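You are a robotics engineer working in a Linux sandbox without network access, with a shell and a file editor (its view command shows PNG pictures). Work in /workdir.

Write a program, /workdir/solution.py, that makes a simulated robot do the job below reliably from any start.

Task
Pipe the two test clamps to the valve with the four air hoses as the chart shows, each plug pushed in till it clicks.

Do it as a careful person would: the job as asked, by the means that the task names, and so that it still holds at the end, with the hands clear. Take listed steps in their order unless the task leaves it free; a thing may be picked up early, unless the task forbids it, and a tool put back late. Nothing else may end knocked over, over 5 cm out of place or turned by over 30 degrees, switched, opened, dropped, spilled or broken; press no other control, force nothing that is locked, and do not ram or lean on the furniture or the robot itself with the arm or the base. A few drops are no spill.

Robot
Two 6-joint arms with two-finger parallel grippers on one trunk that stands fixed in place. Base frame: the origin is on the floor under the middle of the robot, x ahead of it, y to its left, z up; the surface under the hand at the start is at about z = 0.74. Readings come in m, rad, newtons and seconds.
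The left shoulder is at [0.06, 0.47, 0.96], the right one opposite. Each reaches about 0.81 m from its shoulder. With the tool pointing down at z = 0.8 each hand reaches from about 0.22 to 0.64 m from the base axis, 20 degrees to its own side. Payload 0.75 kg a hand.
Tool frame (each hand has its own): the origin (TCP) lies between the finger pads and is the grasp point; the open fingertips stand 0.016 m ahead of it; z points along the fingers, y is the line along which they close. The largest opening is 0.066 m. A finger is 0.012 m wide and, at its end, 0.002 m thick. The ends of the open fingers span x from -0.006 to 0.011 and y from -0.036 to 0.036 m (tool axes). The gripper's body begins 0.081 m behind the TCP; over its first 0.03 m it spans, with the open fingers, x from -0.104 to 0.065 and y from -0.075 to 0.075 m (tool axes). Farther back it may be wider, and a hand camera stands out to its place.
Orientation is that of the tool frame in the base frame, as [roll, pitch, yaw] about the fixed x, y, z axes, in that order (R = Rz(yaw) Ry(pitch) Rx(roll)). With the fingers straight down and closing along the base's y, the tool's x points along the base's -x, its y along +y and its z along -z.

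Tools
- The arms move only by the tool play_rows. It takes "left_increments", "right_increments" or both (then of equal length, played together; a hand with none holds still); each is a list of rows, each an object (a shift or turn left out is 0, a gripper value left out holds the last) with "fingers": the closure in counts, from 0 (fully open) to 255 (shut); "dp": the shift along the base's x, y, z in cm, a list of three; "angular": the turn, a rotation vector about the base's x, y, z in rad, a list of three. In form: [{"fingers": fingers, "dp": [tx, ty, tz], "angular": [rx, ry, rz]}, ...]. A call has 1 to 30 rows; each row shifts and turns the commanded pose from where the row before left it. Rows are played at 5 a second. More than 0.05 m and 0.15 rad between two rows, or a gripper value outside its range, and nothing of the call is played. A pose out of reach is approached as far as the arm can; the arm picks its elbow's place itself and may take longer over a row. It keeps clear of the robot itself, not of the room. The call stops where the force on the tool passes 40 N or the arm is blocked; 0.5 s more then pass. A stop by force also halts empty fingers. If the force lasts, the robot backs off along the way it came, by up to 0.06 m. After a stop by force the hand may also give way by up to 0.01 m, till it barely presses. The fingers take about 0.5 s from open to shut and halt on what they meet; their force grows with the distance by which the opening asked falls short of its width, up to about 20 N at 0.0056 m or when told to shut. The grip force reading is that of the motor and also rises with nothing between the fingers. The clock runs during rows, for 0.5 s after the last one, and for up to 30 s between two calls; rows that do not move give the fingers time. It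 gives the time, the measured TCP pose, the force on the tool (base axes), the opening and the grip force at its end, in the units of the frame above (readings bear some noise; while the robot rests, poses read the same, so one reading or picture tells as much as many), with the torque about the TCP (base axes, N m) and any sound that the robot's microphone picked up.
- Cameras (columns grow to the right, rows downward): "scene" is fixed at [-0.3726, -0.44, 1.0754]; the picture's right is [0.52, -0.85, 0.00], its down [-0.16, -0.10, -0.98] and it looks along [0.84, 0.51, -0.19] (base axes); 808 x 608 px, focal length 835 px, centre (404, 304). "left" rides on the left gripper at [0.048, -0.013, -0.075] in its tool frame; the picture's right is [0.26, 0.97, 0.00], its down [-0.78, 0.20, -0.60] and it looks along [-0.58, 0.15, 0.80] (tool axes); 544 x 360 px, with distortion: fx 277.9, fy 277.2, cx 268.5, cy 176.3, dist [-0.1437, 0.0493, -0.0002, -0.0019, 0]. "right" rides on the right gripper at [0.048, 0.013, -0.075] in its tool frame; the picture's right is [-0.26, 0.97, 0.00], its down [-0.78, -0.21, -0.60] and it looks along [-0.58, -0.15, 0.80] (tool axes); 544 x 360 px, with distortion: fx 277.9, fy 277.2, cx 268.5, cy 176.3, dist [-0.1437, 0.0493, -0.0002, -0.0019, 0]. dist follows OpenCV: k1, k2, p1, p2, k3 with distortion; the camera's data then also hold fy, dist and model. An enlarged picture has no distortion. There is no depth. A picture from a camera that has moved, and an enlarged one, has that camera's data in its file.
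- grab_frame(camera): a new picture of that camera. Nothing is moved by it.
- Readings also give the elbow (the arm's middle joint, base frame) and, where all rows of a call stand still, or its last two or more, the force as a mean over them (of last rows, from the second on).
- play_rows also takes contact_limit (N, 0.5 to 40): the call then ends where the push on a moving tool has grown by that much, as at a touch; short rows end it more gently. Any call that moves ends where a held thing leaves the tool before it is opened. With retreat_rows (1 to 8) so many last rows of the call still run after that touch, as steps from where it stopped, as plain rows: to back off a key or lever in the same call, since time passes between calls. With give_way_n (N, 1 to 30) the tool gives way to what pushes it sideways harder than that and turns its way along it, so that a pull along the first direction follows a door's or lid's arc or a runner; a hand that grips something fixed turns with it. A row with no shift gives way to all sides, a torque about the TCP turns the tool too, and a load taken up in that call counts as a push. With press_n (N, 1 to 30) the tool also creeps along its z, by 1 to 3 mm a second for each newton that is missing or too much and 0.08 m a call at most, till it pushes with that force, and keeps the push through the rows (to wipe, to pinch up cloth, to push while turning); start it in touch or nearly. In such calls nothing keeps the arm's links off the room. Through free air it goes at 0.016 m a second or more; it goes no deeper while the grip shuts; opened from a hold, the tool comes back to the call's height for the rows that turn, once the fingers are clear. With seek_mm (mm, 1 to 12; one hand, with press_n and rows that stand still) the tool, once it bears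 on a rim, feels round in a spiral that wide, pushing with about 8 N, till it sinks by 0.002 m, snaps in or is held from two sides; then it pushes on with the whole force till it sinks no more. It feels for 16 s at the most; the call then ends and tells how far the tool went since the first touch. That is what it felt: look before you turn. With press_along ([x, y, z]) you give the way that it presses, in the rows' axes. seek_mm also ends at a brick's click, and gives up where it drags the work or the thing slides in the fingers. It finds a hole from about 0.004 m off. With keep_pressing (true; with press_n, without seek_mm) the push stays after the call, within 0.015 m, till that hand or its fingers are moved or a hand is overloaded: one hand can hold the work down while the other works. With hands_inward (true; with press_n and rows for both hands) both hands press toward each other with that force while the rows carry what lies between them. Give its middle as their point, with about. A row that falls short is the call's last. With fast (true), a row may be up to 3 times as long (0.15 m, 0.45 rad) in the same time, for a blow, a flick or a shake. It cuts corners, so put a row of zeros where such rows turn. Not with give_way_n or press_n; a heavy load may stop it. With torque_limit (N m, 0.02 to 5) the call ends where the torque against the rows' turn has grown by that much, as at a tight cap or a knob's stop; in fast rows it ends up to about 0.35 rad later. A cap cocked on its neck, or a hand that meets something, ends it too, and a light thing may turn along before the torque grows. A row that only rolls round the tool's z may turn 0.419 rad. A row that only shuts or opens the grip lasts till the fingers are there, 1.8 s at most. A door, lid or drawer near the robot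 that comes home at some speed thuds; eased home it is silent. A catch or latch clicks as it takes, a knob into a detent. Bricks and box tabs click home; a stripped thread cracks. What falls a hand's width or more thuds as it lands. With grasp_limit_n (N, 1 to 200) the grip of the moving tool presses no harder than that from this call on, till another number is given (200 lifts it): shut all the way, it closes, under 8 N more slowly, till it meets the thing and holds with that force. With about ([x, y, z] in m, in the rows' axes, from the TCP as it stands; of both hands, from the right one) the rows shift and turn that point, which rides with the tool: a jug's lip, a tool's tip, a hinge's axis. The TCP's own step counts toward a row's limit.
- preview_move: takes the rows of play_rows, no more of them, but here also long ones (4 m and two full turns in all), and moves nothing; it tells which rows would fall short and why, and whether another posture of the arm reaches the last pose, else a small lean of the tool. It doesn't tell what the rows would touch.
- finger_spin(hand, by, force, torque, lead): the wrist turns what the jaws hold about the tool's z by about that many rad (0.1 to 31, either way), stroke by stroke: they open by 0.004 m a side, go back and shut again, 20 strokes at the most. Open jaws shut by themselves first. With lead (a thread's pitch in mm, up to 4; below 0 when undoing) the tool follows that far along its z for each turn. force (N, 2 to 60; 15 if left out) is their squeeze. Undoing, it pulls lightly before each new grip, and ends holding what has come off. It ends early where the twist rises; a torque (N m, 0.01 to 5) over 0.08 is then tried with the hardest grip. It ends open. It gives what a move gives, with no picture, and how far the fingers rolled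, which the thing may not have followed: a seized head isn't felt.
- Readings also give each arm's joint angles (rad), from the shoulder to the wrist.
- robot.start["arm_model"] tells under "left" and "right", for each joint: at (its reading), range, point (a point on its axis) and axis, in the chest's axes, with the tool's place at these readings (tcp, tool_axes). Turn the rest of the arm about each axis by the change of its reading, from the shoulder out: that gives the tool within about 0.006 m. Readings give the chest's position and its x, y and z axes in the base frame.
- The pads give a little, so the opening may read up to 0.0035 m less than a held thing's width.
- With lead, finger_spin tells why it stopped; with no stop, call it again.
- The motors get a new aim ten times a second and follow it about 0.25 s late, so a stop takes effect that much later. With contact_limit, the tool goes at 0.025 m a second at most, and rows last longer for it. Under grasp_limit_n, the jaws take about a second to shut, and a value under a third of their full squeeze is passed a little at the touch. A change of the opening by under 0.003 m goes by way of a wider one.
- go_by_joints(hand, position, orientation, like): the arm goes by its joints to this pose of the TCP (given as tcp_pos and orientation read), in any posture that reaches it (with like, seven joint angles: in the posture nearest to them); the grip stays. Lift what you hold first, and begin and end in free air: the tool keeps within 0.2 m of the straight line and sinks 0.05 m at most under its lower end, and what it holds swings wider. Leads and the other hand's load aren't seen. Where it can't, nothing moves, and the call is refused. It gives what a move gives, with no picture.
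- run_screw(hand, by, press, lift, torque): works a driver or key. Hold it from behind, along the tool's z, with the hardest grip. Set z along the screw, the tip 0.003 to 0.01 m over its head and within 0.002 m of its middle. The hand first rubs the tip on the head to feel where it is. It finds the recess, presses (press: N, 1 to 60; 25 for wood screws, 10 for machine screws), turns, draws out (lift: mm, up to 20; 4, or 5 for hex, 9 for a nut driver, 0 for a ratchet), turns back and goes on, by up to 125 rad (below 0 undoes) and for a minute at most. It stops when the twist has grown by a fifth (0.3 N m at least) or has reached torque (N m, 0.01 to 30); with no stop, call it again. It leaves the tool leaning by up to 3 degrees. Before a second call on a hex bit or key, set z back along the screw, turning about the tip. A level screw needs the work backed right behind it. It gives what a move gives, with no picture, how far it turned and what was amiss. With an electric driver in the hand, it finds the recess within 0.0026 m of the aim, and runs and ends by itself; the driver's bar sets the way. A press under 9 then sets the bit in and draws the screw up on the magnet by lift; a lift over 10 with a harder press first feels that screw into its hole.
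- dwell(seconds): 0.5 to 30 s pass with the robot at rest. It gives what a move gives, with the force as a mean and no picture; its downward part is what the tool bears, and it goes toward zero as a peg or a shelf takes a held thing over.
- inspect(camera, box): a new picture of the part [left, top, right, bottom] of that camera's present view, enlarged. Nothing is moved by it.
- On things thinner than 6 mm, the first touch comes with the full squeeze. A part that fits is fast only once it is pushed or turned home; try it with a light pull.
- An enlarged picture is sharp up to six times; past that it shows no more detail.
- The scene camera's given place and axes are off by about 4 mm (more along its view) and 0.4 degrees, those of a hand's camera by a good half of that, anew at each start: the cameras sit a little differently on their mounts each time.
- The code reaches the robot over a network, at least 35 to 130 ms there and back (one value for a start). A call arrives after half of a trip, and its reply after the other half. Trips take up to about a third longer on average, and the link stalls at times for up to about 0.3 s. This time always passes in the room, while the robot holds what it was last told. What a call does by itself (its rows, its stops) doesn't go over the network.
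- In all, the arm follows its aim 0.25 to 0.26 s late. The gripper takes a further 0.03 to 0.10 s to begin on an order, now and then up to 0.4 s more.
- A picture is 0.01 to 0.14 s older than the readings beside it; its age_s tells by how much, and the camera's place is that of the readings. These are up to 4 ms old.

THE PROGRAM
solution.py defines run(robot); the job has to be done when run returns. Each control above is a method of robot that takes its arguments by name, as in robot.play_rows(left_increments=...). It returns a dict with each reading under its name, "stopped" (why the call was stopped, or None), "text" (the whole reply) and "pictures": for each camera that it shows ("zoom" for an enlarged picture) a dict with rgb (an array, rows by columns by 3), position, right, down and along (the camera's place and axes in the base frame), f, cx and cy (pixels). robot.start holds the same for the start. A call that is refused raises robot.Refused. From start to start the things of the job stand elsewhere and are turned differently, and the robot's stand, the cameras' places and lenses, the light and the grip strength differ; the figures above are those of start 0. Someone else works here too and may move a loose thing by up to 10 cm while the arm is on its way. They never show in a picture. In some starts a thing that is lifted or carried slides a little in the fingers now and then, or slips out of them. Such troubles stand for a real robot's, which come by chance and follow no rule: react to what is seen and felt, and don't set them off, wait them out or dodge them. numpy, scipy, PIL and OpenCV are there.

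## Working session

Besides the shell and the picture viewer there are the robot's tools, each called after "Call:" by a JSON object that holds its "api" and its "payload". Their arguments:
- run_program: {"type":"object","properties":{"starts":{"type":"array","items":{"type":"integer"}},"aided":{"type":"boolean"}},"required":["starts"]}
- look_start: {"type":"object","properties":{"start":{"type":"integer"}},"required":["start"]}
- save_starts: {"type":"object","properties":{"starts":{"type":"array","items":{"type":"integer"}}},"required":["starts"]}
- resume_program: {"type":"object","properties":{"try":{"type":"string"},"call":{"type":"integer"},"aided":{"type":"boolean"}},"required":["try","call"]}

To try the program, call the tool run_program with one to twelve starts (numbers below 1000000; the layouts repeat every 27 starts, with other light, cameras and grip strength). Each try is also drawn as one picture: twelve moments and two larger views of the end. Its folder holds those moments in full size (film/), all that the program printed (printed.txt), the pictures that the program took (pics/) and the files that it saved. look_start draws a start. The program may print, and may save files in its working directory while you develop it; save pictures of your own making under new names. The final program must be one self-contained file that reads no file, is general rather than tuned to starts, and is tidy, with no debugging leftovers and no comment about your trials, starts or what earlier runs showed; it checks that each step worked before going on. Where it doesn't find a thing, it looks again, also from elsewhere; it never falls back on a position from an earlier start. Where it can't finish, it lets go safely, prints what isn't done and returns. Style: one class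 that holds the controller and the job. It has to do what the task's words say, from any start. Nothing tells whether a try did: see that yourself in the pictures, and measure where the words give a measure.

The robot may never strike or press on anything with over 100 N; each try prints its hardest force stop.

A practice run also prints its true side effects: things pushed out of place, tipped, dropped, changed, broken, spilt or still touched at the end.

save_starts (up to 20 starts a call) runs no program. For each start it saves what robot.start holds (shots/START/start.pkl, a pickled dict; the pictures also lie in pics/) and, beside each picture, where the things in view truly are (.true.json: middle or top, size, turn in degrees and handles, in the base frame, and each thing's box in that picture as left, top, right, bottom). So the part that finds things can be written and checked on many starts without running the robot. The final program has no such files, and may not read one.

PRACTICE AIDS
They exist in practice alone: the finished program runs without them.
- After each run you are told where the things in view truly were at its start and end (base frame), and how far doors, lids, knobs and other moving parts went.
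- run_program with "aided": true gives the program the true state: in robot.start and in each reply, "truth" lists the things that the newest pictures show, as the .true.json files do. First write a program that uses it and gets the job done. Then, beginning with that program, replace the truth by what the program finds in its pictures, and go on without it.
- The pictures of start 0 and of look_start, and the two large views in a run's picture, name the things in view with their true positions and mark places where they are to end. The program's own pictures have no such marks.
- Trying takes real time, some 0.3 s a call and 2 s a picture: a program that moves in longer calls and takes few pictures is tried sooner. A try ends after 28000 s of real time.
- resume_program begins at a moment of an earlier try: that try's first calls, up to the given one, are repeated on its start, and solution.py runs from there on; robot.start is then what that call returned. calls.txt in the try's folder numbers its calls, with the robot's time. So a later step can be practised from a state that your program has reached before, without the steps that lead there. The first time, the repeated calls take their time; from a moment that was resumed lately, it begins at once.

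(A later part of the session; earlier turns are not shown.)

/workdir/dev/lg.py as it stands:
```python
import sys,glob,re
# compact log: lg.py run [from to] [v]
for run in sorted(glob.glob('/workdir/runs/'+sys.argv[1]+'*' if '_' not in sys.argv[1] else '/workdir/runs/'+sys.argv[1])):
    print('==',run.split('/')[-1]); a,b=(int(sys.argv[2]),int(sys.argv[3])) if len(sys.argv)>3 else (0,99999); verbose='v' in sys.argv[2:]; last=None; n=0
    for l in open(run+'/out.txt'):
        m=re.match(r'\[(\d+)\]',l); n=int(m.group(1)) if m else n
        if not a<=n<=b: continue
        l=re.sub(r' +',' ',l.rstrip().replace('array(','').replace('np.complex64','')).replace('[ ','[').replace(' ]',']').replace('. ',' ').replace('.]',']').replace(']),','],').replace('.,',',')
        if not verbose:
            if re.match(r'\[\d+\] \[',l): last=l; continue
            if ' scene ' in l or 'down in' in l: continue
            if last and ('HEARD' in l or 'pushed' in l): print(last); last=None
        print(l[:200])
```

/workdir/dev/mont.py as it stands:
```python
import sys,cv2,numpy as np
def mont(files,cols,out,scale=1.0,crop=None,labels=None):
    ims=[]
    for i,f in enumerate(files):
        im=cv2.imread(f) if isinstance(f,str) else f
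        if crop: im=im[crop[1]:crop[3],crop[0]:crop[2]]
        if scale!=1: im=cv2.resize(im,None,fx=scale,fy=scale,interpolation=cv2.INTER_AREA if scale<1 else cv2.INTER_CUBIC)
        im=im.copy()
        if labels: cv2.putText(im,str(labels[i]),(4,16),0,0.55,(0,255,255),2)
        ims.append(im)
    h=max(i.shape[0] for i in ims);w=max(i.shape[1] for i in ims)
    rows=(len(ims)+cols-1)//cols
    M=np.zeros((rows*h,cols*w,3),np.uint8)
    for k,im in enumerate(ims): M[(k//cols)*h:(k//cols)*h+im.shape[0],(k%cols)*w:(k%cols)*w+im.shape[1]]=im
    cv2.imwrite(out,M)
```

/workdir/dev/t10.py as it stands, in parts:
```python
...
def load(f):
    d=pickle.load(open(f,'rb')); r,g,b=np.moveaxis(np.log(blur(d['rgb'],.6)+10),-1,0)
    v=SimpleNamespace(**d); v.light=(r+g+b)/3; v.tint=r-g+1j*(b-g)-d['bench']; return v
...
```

View /workdir/tmp/p1.png

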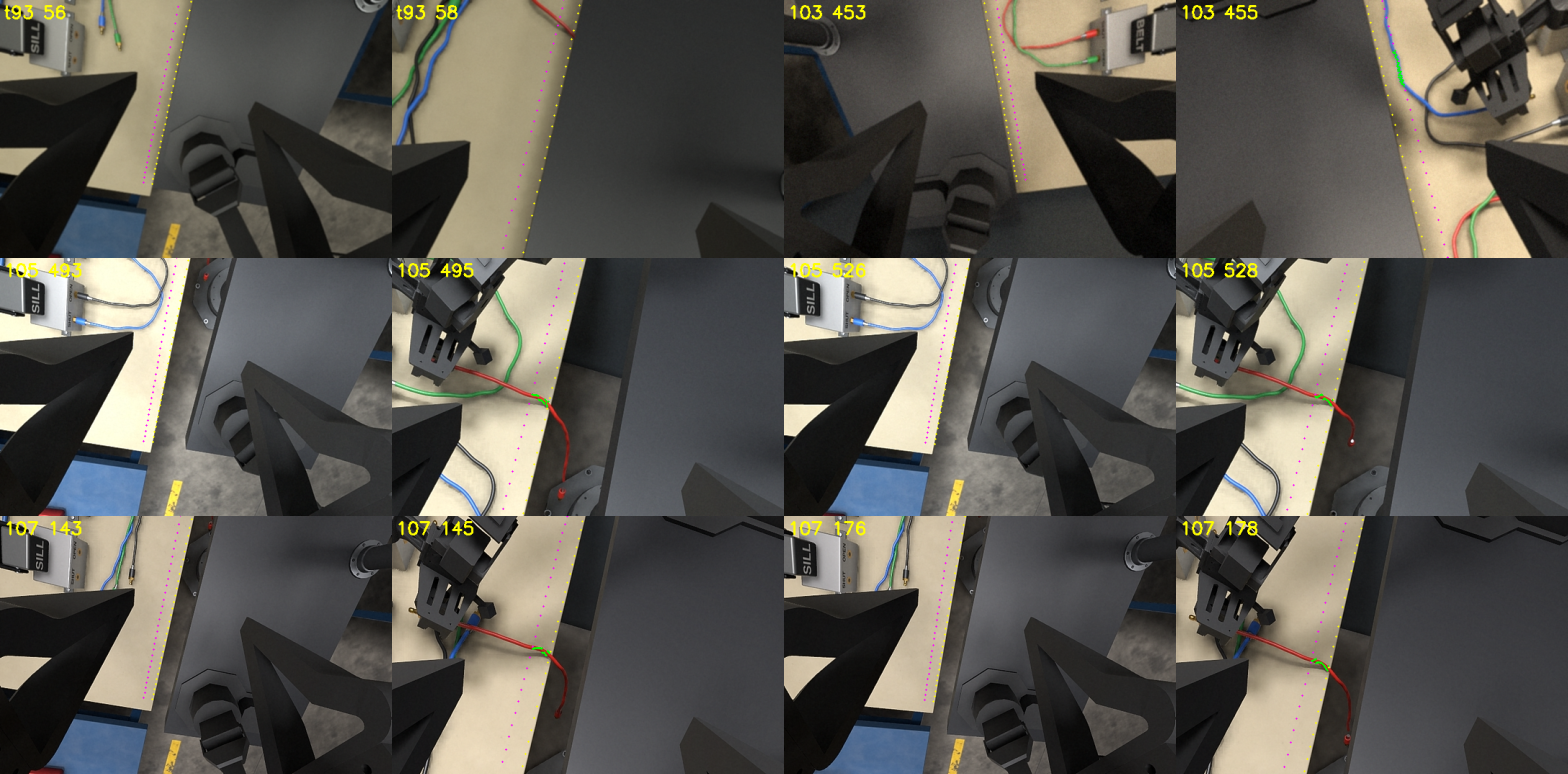

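```bash
cd /workdir; grep -A12 "^\[466\] ATTEMPT" runs/061_start105/out.txt | cut -c1-330; grep -A14 "^\[117\] ATTEMPT" runs/061_start107/out.txt | cut -c1-330;  grep -A16 "^\[426\] ATTEMPT" runs/061_start103/out.txt | cut -c1-100; ls runs/061_start105/v0[45]*_scene.jpg runs/061_start107/v01*_scene.jpg
```

```text
[466] ATTEMPT plug_in ['red', 'B2']
[466]  take right 0.0075 [ -48.2 -458.8   17.   -84.    25.     0. ] cost 0.0
[470]   scene red 1 [(array([ -46., -462.]), -88, 1.58)] 1 | true [(-99, 4, 8, 99), (-43, -469, 7, -82)]
[470]   close [ -44.4 -454.9   17.   -82.4   25.     0. ] open 25 cost 0.0
[481]   down in 10 [(32.7, 1.1), (23.8, 3.1), (16.4, 3.3), (10.2, 2.6), (7.1, 1.9), (3.4, 2.7), (2.0, 1.8), (1.6, 5.8), (1.6, 16.8), (1.7, -2.3)]
[483]   taken err [ 0.8  0.7  1.9 -0.1  0.2  0.5] gap 13.5 grip 31.7
[490]   shot laid [('blue', -5, 69, 40, 0), ('blue', -3, 249, 40, 0), ('black', -5, 19, 40, 0), ('black', -4, 189, 39, 0), ('green', -8, -261, 40, 0), ('green', -7, -31, 40, 2), ('red', -68, -74, 40, 84), ('red', -226, -517, 8, -121)]
[495]   HANGS
[501]   shot laid [('blue', -5, 69, 40, 0), ('blue', -3, 249, 40, 0), ('black', -5, 19, 40, 0), ('black', -4, 189, 39, 0), ('green', -8, -261, 40, 0), ('green', -7, -31, 40, 1), ('red', -70, -76, 43, 84), ('red', -248, -509, 8, -126)]
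[506]   HANGS
[512]   shot laid [('blue', -5, 69, 40, 0), ('blue', -3, 249, 40, 0), ('black', -5, 19, 40, 0), ('black', -4, 189, 39, 0), ('green', -8, -261, 40, 0), ('green', -7, -31, 40, 1), ('red', -70, -75, 40, 84), ('red', -244, -511, 8, -125)]
[517]   HANGS
[523]   shot laid [('blue', -5, 69, 40, 0), ('blue', -3, 249, 40, 0), ('black', -5, 19, 40, 0), ('black', -4, 189, 39, 0), ('green', -8, -261, 40, 0), ('green', -7, -31, 40, 1), ('red', -69, -76, 40, 84), ('red', -236, -515, 8, -124)]
[117] ATTEMPT plug_in ['red', 'B2']
[117]  take right 0.0075 [ -26.2 -455.8   17.   -84.    25.     0. ] cost 0.0
[121]   scene red 1 [(array([ -28., -464.]), -84, 2.15)] 4 | true [(-130, 5, 23, 109), (-30, -457, 8, -83)]
[121]   close [ -28.6 -453.9   17.1  -83.    25.     0. ] open 25 cost 0.0
[131]   down in 9 [(30.5, 2.1), (23.4, 2.9), (16.9, 2.4), (10.3, 0.9), (7.7, 2.3), (4.6, 2.6), (3.5, 6.9), (3.1, 17.9), (3.7, -2.9)]
[133]   taken err [2.4 2.  3.9 0.1 0.  0.4] gap 13.4 grip 32.6
[140]   shot laid [('blue', -37, 355, 8, 75), ('blue', -129, -109, 8, -102), ('black', -131, 217, 8, 91), ('black', -27, -243, 8, -77), ('green', -92, 279, 8, -97), ('green', -101, -195, 7, 99), ('red', -87, -76, 49, 87), ('red', -115, -547, 8, -97)]
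[145]   HANGS
[151]   shot laid [('blue', -37, 355, 8, 75), ('blue', -129, -109, 8, -102), ('black', -131, 217, 8, 91), ('black', -27, -243, 8, -77), ('green', -92, 279, 8, -97), ('green', -101, -195, 7, 99), ('red', -86, -74, 48, 86), ('red', -78, -545, 8, -90)]
[156]   HANGS
[162]   shot laid [('blue', -37, 355, 8, 75), ('blue', -129, -109, 8, -102), ('black', -131, 217, 8, 91), ('black', -27, -243, 8, -77), ('green', -92, 279, 8, -97), ('green', -101, -195, 7, 99), ('red', -85, -76, 50, 87), ('red', -80, -547, 8, -90)]
[167]   HANGS
[173]   shot laid [('blue', -37, 355, 8, 75), ('blue', -129, -109, 8, -102), ('black', -131, 217, 8, 91), ('black', -27, -243, 8, -77), ('green', -92, 279, 8, -97), ('green', -101, -195, 7, 99), ('red', -87, -78, 50, 87), ('red', -67, -548, 8, -88)]
[178]   HANGS
[183]   held [ 4.  -0.  10.8 20.2  0.2] port [ -0.5 -74.9  41.3] pose [-61.7 -74.8  51.7   0.   25.    0.1] gap 13.6 share 0.60
[426] ATTEMPT plug_in ['blue', 'A1']
[426]  take left 0.0075 [ -68.8 -135.8   17.   -96.    25.     0. ] cost 0.0
[431]   scene blue 1 [(array([ -69., -146.]), -96, 1.83)] 3 | true [(-70, -137, 7, -96), (-20, 336, 
[431]   close [ -68.  -133.2   17.   -96.5   25.     0. ] open 25 cost 0.0
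[442]   down in 10 [(30.3, 1.5), (22.7, 2.0), (15.8, 1.4), (10.8, 2.2), (7.4, 2.7), (4.5, 1.8), (1.7
[444]   taken err [ 1.2 -2.5  1.6  0.2  0.5  0.3] gap 13.5 grip 29.0
[446]    OFF left [35.3  3.3  7.1  6.8  0.9  5.3] at [-30. 455. 500. -88.  42.   0.] sag [ 0.4 -1.3 
[450]   shot laid [('blue', -197, 529, 8, 114), ('blue', -84, 73, 53, -87), ('black', -14, 27, 40, 0
[455]   HANGS
[457]    OFF left [27.2  1.2  4.3  5.7  1.7  6.5] at [-30. 455. 500. -88.  42.   0.] sag [-0.1 -0.3 
[461]   shot laid [('blue', -220, 519, 8, 120), ('blue', -80, 71, 50, -85), ('black', -14, 27, 40, 0
[466]   HANGS
[468]    OFF left [28.   5.2  5.4  5.9  1.4  6.3] at [-30. 455. 500. -88.  42.   0.] sag [-0.1 -0.8 
[472]   shot laid [('blue', -276, 490, -3, 140), ('blue', -84, 74, 50, -85), ('black', -14, 27, 40, 
[477]   HANGS
[479]    OFF left [26.7  3.7  7.2  5.2  1.9  6.9] at [-30. 455. 500. -88.  42.   0.] sag [-0.2 -0.7 
[483]   shot laid [('blue', -33, 541, 8, 85), ('blue', -82, 73, 47, -85), ('black', -14, 27, 40, 0),
runs/061_start105/v0490_scene.jpg
runs/061_start105/v0501_scene.jpg
runs/061_start105/v0512_scene.jpg
runs/061_start105/v0523_scene.jpg
runs/061_start107/v0140_scene.jpg
runs/061_start107/v0151_scene.jpg
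runs/061_start107/v0162_scene.jpg
runs/061_start107/v0173_scene.jpg
```

```bash
cd /workdir; python3 dev/lg.py 061_start105 560 715 | cut -c1-200 | grep -v "ROUND\|end \["; python3 dev/lg.py 061_start107 210 296 | cut -c1-200| grep -v "ROUND\|end \["; python3 - <<'E'
import cv2,glob,sys
sys.path[:0]=['dev']
from mont import mont
ims=[]
for r,ns in(('105',(567,597,625,653,681,712)),('107',(215,240,265,295))):
    for n in ns:
        im=cv2.imread(f'runs/061_start{r}/v{n:04d}_top.png')[:,450:]; im=im.copy(); cv2.putText(im,f'{r} {n}',(5,25),0,.8,(0,255,255),2); ims.append(im)
mont(ims,3,'tmp/p1.png',.62)
E
```

```text
== 061_start105
[567] ATTEMPT shift ['red']
[567] tow plan right r 0.0033 [-230.9 -84.7 16 353.1 0 0] open 16 cost 1.0 -> [-140 -190 20 90 0 0] 1.0
[567] take right 0.0033 [-230.9 -84.7 16 353.1 0 0] cost 1.0
[571] close [-230.7 -75 16 8.6 0 0] open 16 cost 1.0
[573] close [-233.4 -75.3 16 8.6 0 0] open 16 cost 1.0
[585] taken err [-0.5 -0.2 1.1 -0.1 -0.1 -0] gap 3.6 grip 32.1
[587] let go right [-138.5 -191.4 25.8 89.7 -0.1 -0.8] gap 3.6
[597] ATTEMPT shift ['red']
[597] tow plan right r 0.0033 [-219.5 -100.1 16 346.2 0 0] open 16 cost 1.0 -> [-140 -190 20 90 0 0] 0.9
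[597] take right 0.0033 [-219.5 -100.1 16 346.2 0 0] cost 1.0
[601] close [-222.9 -81.9 16 14.3 0 0] open 16 cost 1.0
[603] close [-222.2 -81.4 16 13.6 0 0] open 16 cost 1.0
[615] RECOVER RuntimeError('the right fingers do not hold what they should')
[615] let go right [-221 -77.6 19.9 13.6 0.4 0.4] gap 1.8
[625] ATTEMPT shift ['red']
[625] tow plan right r 0.0033 [-219.4 -102 16 344.1 0 0] open 16 cost 1.0 -> [-140 -190 20 90 0 0] 0.8
[625] take right 0.0033 [-219.4 -102 16 344.1 0 0] cost 1.0
[629] close [-221.1 -78.6 16 11 0 0] open 16 cost 1.0
[631] close [-222 -79 16 13.1 0 0] open 16 cost 1.0
[643] RECOVER RuntimeError('the right fingers do not hold what they should')
[643] let go right [-220.9 -77.1 17.9 13.1 0.3 0.3] gap 1.5
[653] ATTEMPT shift ['red']
[653] tow plan right r 0.0033 [-220.5 -93 16 348.5 0 0] open 16 cost 1.0 -> [-140 -190 20 90 0 0] 0.8
[653] take right 0.0033 [-220.5 -93 16 348.5 0 0] cost 1.0
[657] close [-221.2 -79.6 16 6.3 0 0] open 16 cost 1.0
[659] close [-221.4 -79.2 16 10.6 0 0] open 16 cost 1.0
[671] RECOVER RuntimeError('the right fingers do not hold what they should')
[671] let go right [-221.1 -78.4 17.2 10.4 0.3 0.3] gap 1.5
[681] ATTEMPT shift ['red']
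[681] tow plan right r 0.0033 [-230.7 -93.4 16 353.1 0 0] open 16 cost 1.0 -> [-140 -190 20 90 0 0] 0.7
[681] take right 0.0033 [-230.7 -93.4 16 353.1 0 0] cost 1.0
[685] close [-232.4 -80.9 16 9.9 0 0] open 16 cost 1.0
[687] close [-232 -80.6 16 11.5 0 0] open 16 cost 1.0
[700] taken err [0.4 0.4 1 -0 0 0.1] gap 2.7 grip 31.8
[702] let go right [-139.4 -190.2 26.6 89.7 -0.1 -1.2] gap 2.7
[712] ATTEMPT plug_in ['red', 'BELT SHUT']
[712] take right 0.0075 [-219.9 -404.8 17 -92 25 0] cost 0.0
== 061_start107
[215] under black {'red', 'blue'}
[215] under blue {'green', 'red'}
[215] under green {'red', 'blue'}
[215] ATTEMPT shift ['red']
[215] tow plan right r 0.0033 [-238.5 -77.9 16 347.5 0 0] open 16 cost 1.0 -> [-140 -210 20 90 0 0] 0.6
[215] take right 0.0033 [-238.5 -77.9 16 347.5 0 0] cost 1.0
[219] close [-237.8 -70.7 16 6.2 0 0] open 16 cost 1.0
[221] close [-237.9 -70.5 16 7.9 0 0] open 16 cost 1.0
[230] TEXT right hand out of reach, approached as far as the arm can: row 1 (row 1: the arm would meet the robot's body; short by 0.004 m and 0.0 rad)
[230] JOINTS [0.332, -0.016, 0.0, 1.15, 0.539, 1.702, 1.984] [1.117, 0.567, 0.0, 1.861, -0.077, 0.721, 0.927]
[230] RECOVER RuntimeError('the right arm fell short')
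[230] let go right [-236.3 -68.5 16.8 7.8 0.2 0.3] gap 16.0
[240] under black {'red', 'blue'}
[240] under blue {'green', 'red'}
[240] under green {'red', 'blue'}
[240] ATTEMPT shift ['red']
[240] tow plan right r 0.0033 [-195.5 -68.8 16 351.6 0 0] open 16 cost 1.0 -> [-140 -170 20 90 0 0] 0.7
[240] take right 0.0033 [-195.5 -68.8 16 351.6 0 0] cost 1.0
[244] close [-195.5 -75.4 16 343.3 0 0] open 16 cost 1.0
[255] RECOVER RuntimeError('the right fingers do not hold what they should')
[255] let go right [-195.2 -73.9 16.9 -17.1 -0 0.3] gap 1.9
[265] under black {'red', 'blue'}
[265] under blue {'green', 'red'}
[265] under green {'red', 'blue'}
[265] ATTEMPT shift ['red']
[265] tow plan right r 0.0033 [-238.4 -76.2 16 349.1 0 0] open 16 cost 1.0 -> [-140 -210 20 90 0 0] 0.5
[265] take right 0.0033 [-238.4 -76.2 16 349.1 0 0] cost 1.0
[269] close [-237.7 -70.7 16 5.8 0 0] open 16 cost 1.0
[271] close [-231.3 -69.3 16 7.9 0 0] open 16 cost 1.0
[283] taken err [0.5 0.4 0.9 -0.3 0.4 0.1] gap 3.7 grip 32.7
[285] let go right [-136.8 -211.3 21.3 90 0.1 -0.3] gap 3.6
[295] under black {'red', 'blue'}
[295] under blue {'green'}
[295] under green {'red', 'blue'}
[295] ATTEMPT plug_in ['red', 'BELT SHUT']
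[295] take right 0.0075 [18.4 -392.4 17 -44 25 0] cost 0.0
```

View /workdir/tmp/p1.png

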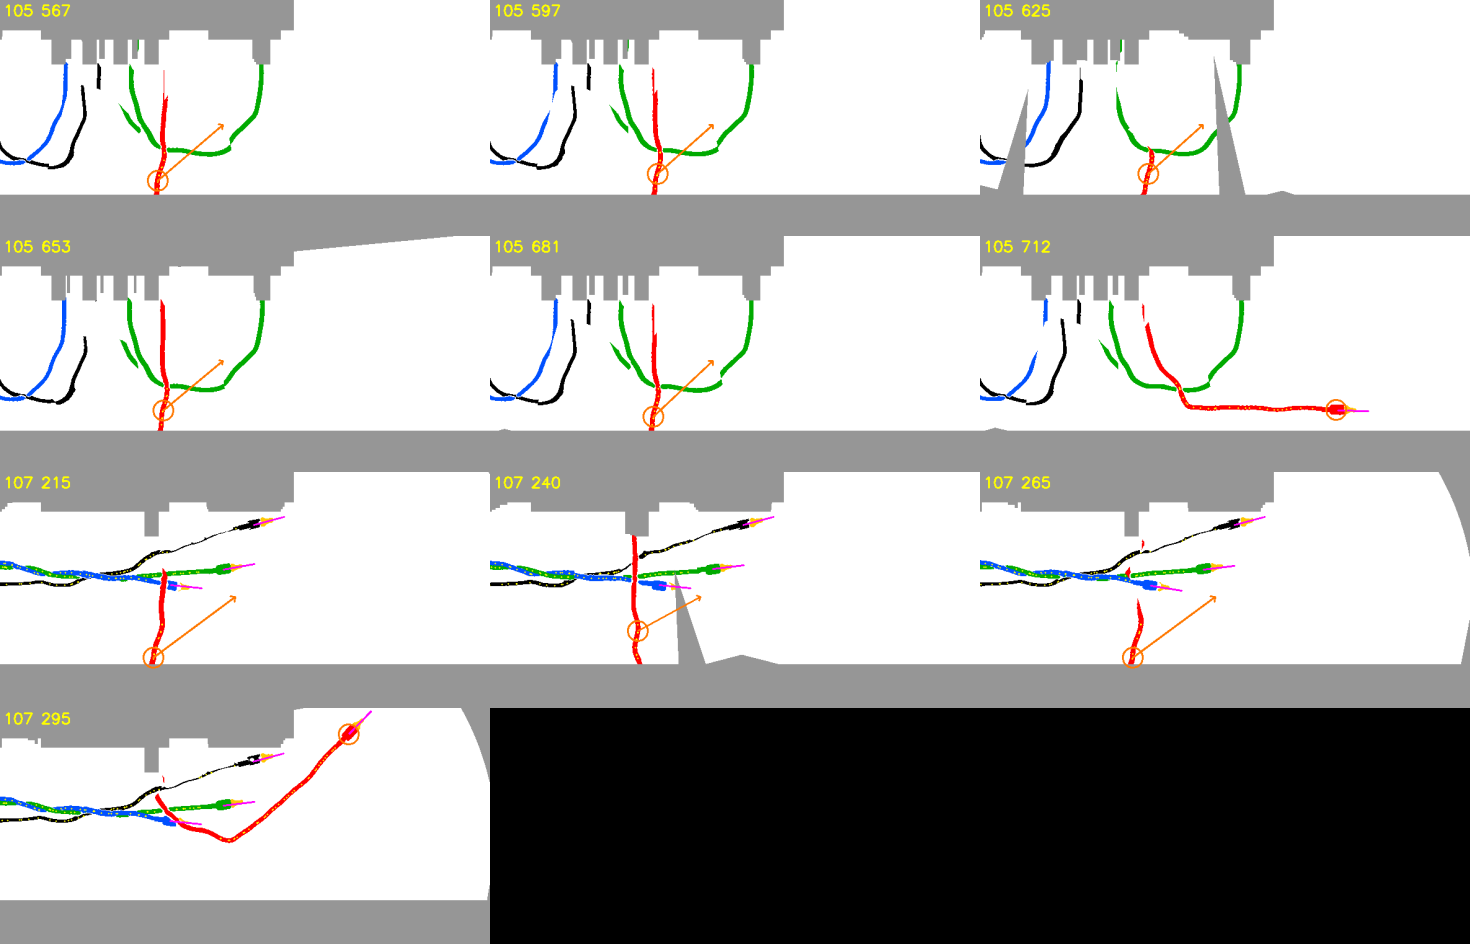

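```bash
cd /workdir; python3 dev/lg.py 061_start107 350 385 | cut -c1-260; python3 dev/lg.py 061_start108 268 291 | cut -c1-200; grep -h "let go" runs/0[4-6]*/out.txt | awk '{print $NF}' | sort -n | awk '$1<6' | tr '\n' ' '; python3 - <<'E'
import cv2,glob,sys,pickle,numpy as np
sys.path[:0]=['dev']
from mont import mont
ims=[]
for n in (38,83,117,351):
    im=cv2.imread(f'runs/061_start107/v{n:04d}_top.png')[:330,100:1100].copy(); cv2.putText(im,f'{n}',(5,25),0,.8,(0,255,255),2); ims.append(im)
mont(ims,2,'tmp/p1.png',.75)
ims=[]
for n in (35,36,37,348,349,350):
    d=pickle.load(open(f'runs/061_start107/view{n:04d}.pkl','rb')); im=np.ascontiguousarray(d['rgb'][...,::-1]); cv2.putText(im,str(n),(5,25),0,.8,(0,255,255),2); ims.append(im)
mont(ims,3,'tmp/p2.png',.95)
E
```

```text
== 061_start107
[351] under black {'red', 'blue'}
[351] under blue {'green', 'red'}
[351] under green {'red', 'blue'}
[351] ATTEMPT plug_in ['black', 'B1']
[351] take left 0.0075 [-122.1 205.8 17 88 25 0] cost 0.0
[355] close [-122.6 210 17 90.8 25 0] open 25 cost 0.0
[367] taken err [3.6 -4.9 5.5 0.1 -0.6 -0.7] gap 13.6 grip 32.6
[370] HEARD heard: thud, thud, thud
[374] shot laid [('blue', 6, 638, -716, 168), ('blue', 6, 871, -685, -178), ('black', -91, 16, 38, -86), ('black', -92, 489, 8, 90), ('green', -56, 666, -707, 167), ('green', -82, 860, -711, -153), ('
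[379] tail fine
[384] held [1.9 -0.4 12 24.6 0.1] port [0.7 25.6 40.1] pose [-61.6 25.1 51.4 -0.1 25.2 -4.9] gap 13.6 share 0.62
== 061_start108
[268] under blue {'black'}
[268] under green {'black', 'blue'}
[268] ATTEMPT shift ['green']
[268] end [-169.2 144.9 3.3]
[268] tow plan left r 0.0033 [-147.1 174.8 17.1 57.4 -20 0] open 11 cost 4.5 -> [-140 -90 21.1 90 -20 0] 4.5
[268] take left 0.0033 [-147.1 174.8 17.1 57.4 -20 0] cost 4.5
[272] close [-143.6 174.7 17.1 58.3 -20 0] open 12 cost 4.0
[281] RECOVER RuntimeError('the left fingers do not hold what they should')
[281] let go left [-139.8 175.1 26.5 58.1 -20.3 -0.6] gap 0.0
[284] ROUND t 379 fitted 4
[291] under blue {'black'}
[291] under green {'blue'}
[291] ATTEMPT plug_in ['blue', 'A1']
[291] take left 0.0075 [-71.8 381.8 17 96 25 0] cost 0.0
0.0 0.0 0.0 0.0 0.0 0.0 0.0 0.0 0.0 0.9 1.5 1.5 1.8 1.9 2.2 2.4 2.5 2.7 2.9 3.4 3.4 3.5 3.5 3.6 3.6 3.8 3.8 3.8 4.0 4.1 4.2 4.2 4.2 4.3 4.3 4.3 4.4 4.4 4.4 4.4 4.4 4.4 4.5 4.5 4.5 4.6 4.6 4.6 4.6 4.6 4.6 4.6 4.6 4.6 4.6 4.6 4.7 4.7 4.7 4.7 4.7 4.7 4.7 4.7 4.7 4.8 4.8 4.8 4.8 4.9 4.9 4.9 4.9 4.9 5.0 5.0 5.0 5.2 5.2 5.3 5.4 
```

View /workdir/tmp/p1.png

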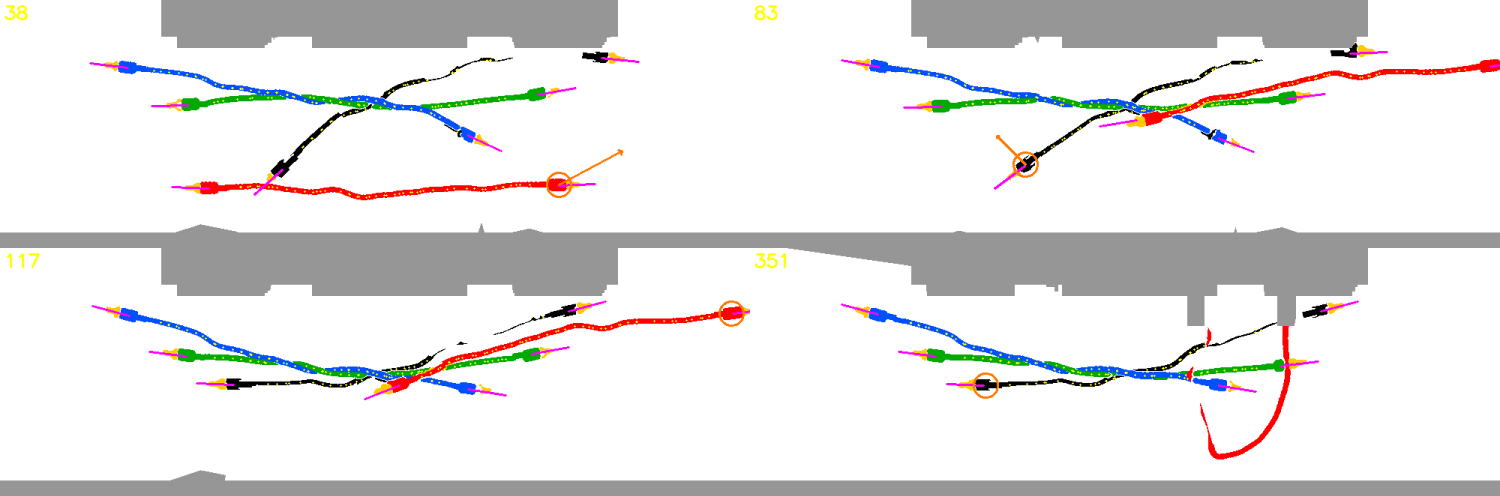

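View /workdir/tmp/p2.png

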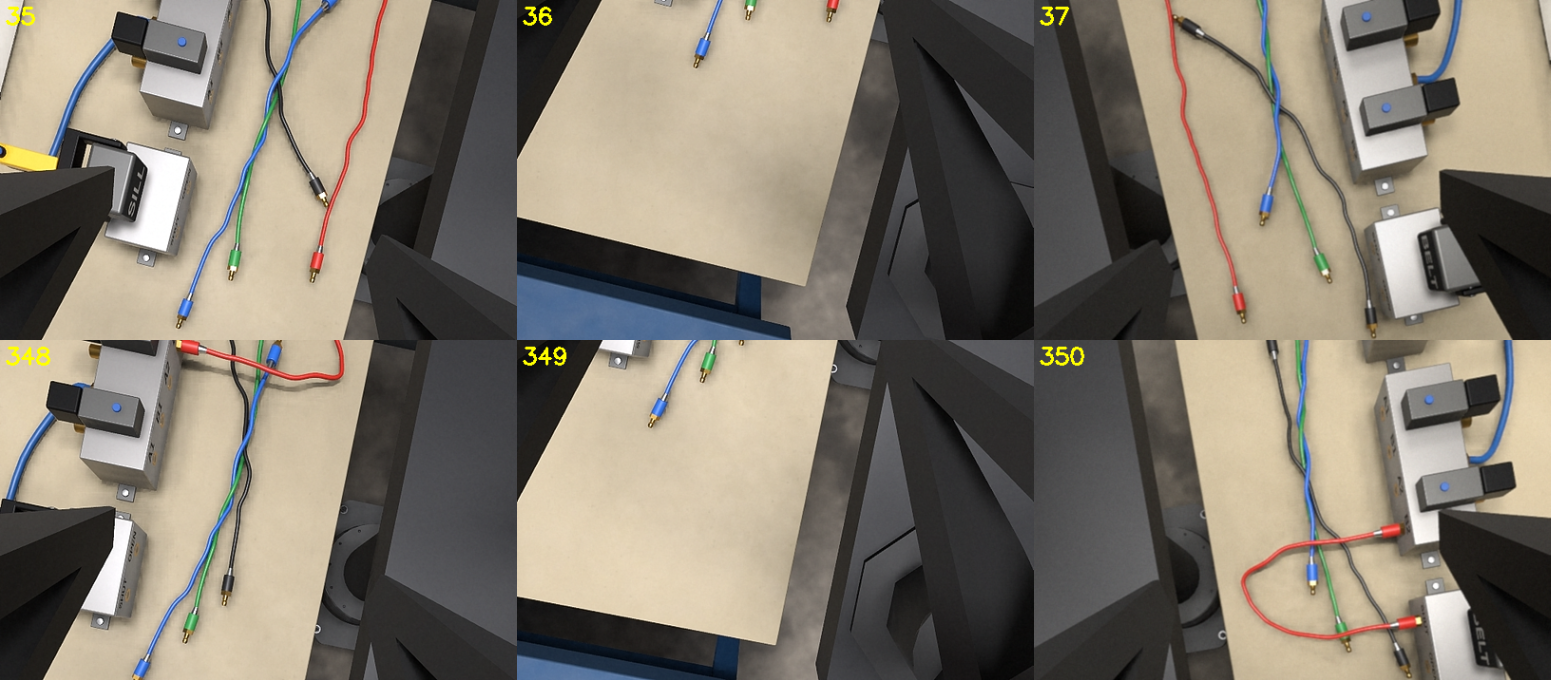

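```bash
cd /workdir; python3 dev/lg.py 061_start101 38 70 v | cut -c1-200 | head -24; python3 dev/lg.py 061_start106 115 145 v| cut -c1-200 | head -24; python3 - <<'E'
import cv2,glob,sys,pickle,numpy as np
sys.path[:0]=['dev']
from mont import mont
ims=[]
for r,a,b in(('101',38,66),('106',115,142)):
    fs=[f for f in sorted(glob.glob(f'runs/061_start{r}/v*_near.jpg')) if a<=int(f[-13:-9])<=b][:4]
    for f in fs:
        im=cv2.imread(f); cv2.putText(im,f[-13:-9],(5,25),0,.8,(0,255,255),2); ims.append(im)
mont(ims,4,'tmp/p1.png',.72)
E
```

```text
== 061_start101
[38] scene black 4 [([-9, -369], -84, 2.28)] 40 | true [(-5, -379, 8, -88), (-19, 97, 8, 92)]
[38] scene red 4 [([-164, -366], -92, 2.38), ([-143, 105], 88, 2.28)] 61 | true [(-161, -371, 8, -93), (-134, 104, 8, 87)]
[38] scene blue 4 [([-55, 263], 88, 2.44), ([-62, -201], -92, 2.22)] 49 | true [(-52, 265, 8, 90), (-56, -211, 8, -90)]
[38] scene green 4 [([-106, 349], 84, 2.5), ([-180, -111], -100, 2.5)] 55 | true [(-101, 350, 8, 82), (-174, -120, 8, -98)]
[38] ATTEMPT shift ['black']
[38] end [-35.9 106.7 3.3]
[38] tow plan left r 0.0033 [-31.9 76.6 18.2 303.9 25 10] open 16 cost 2.07 -> [-100 150 22.2 -115 25 0] 0.2
[38] take left 0.0033 [-31.9 76.6 18.2 303.9 25 10] cost 2.07
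[43] scene black 1 [([-21, 93], 96, 2.33)] 2 | true [(-5, -379, 8, -88), (-19, 97, 8, 92)]
[43] close NONE
[45] scene black 1 [([-19, 94], 92, 2.5)] 3 | true [(-5, -379, 8, -88), (-19, 97, 8, 92)]
[45] close NONE
[47] scene black 1 [([-19, 90], 88, 2.17)] 1 | true [(-5, -379, 8, -88), (-19, 97, 8, 92)]
[47] close NONE
[47] RECOVER RuntimeError('no hold on the black hose where it was seen')
[47] let go left [-45.8 78.6 80.3 -56.2 25 10.1] gap 27.1
[50] ROUND t 81 fitted 0
[57] scene black 4 [([-9, -370], -88, 2.39), ([-20, 90], 92, 2.34)] 35 | true [(-5, -379, 8, -88), (-19, 97, 8, 92)]
[57] scene red 4 [([-164, -365], -92, 2.5), ([-136, 97], 84, 2.5)] 52 | true [(-161, -371, 8, -93), (-134, 104, 8, 87)]
[57] scene blue 4 [([-55, 264], 88, 2.38), ([-62, -200], -92, 2.22)] 55 | true [(-52, 265, 8, 90), (-56, -211, 8, -90)]
[57] scene green 4 [([-106, 348], 80, 2.5), ([-179, -110], -96, 2.33)] 52 | true [(-101, 350, 8, 82), (-174, -120, 8, -98)]
[57] ATTEMPT shift ['black']
[57] end [-20 90 7.5]
== 061_start106
[115] scene black 4 [([-130, 415], 88, 2.39), ([-151, -62], -96, 2.33)] 41 | true [(-129, -54, 7, -92), (-115, 422, 7, 91)]
[115] scene red 4 [([-105, -15], 100, 2.5), ([-9, -460], -80, 2.38)] 53 | true [(-86, 2, 7, 100), (-6, -468, 7, -78)]
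[115] scene blue 4 [([-73, -144], -88, 2.5), ([-168, 295], 108, 2.44)] 45 | true [(-67, -157, 8, 95), (-152, 304, 8, -69)]
[115] scene green 4 [([-87, 339], 96, 2.5), ([-12, -109], -84, 2.5)] 56 | true [(-5, -123, 6, -82), (-71, 348, 6, 98)]
[115] under blue {'black', 'red'}
[115] ATTEMPT shift ['green']
[115] end [-12 -109 7.5]
[115] tow plan right r 0.0033 [-44.8 -40 17.2 105.5 0 -10] open 16 cost 1.44 -> [-80 -230 21.2 90 0 0] 1.1
[115] take right 0.0033 [-44.8 -40 17.2 105.5 0 -10] cost 1.44
[120] scene green 1 [] 10 | true [(-5, -123, 6, -82), (-71, 348, 6, 98)]
[120] close NONE
[122] scene green 1 [] 12 | true [(-5, -123, 6, -82), (-71, 348, 6, 98)]
[122] close NONE
[124] scene green 1 [] 15 | true [(-5, -123, 6, -82), (-71, 348, 6, 98)]
[124] close NONE
[124] RECOVER RuntimeError('no hold on the green hose where it was seen')
[124] let go right [-62 -27.1 84.1 105.4 -0 -9.7] gap 26.8
[127] ROUND t 197 fitted 0
[135] scene black 4 [([-130, 412], 88, 2.5), ([-136, -38], -96, 2.44)] 39 | true [(-129, -54, 7, -92), (-115, 422, 7, 91)]
[135] scene red 4 [([-9, -456], -76, 2.33), ([-93, 7], 100, 2.28)] 54 | true [(-86, 2, 7, 100), (-6, -468, 7, -78)]
[135] scene blue 4 [([-73, -142], -88, 2.3), ([-168, 293], 108, 2.28)] 38 | true [(-67, -157, 8, 95), (-152, 304, 8, -69)]
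[135] scene green 4 [([-12, -109], -84, 2.5), ([-86, 337], 96, 2.39)] 47 | true [(-5, -123, 6, -82), (-71, 348, 6, 98)]
[135] under blue {'black'}
```

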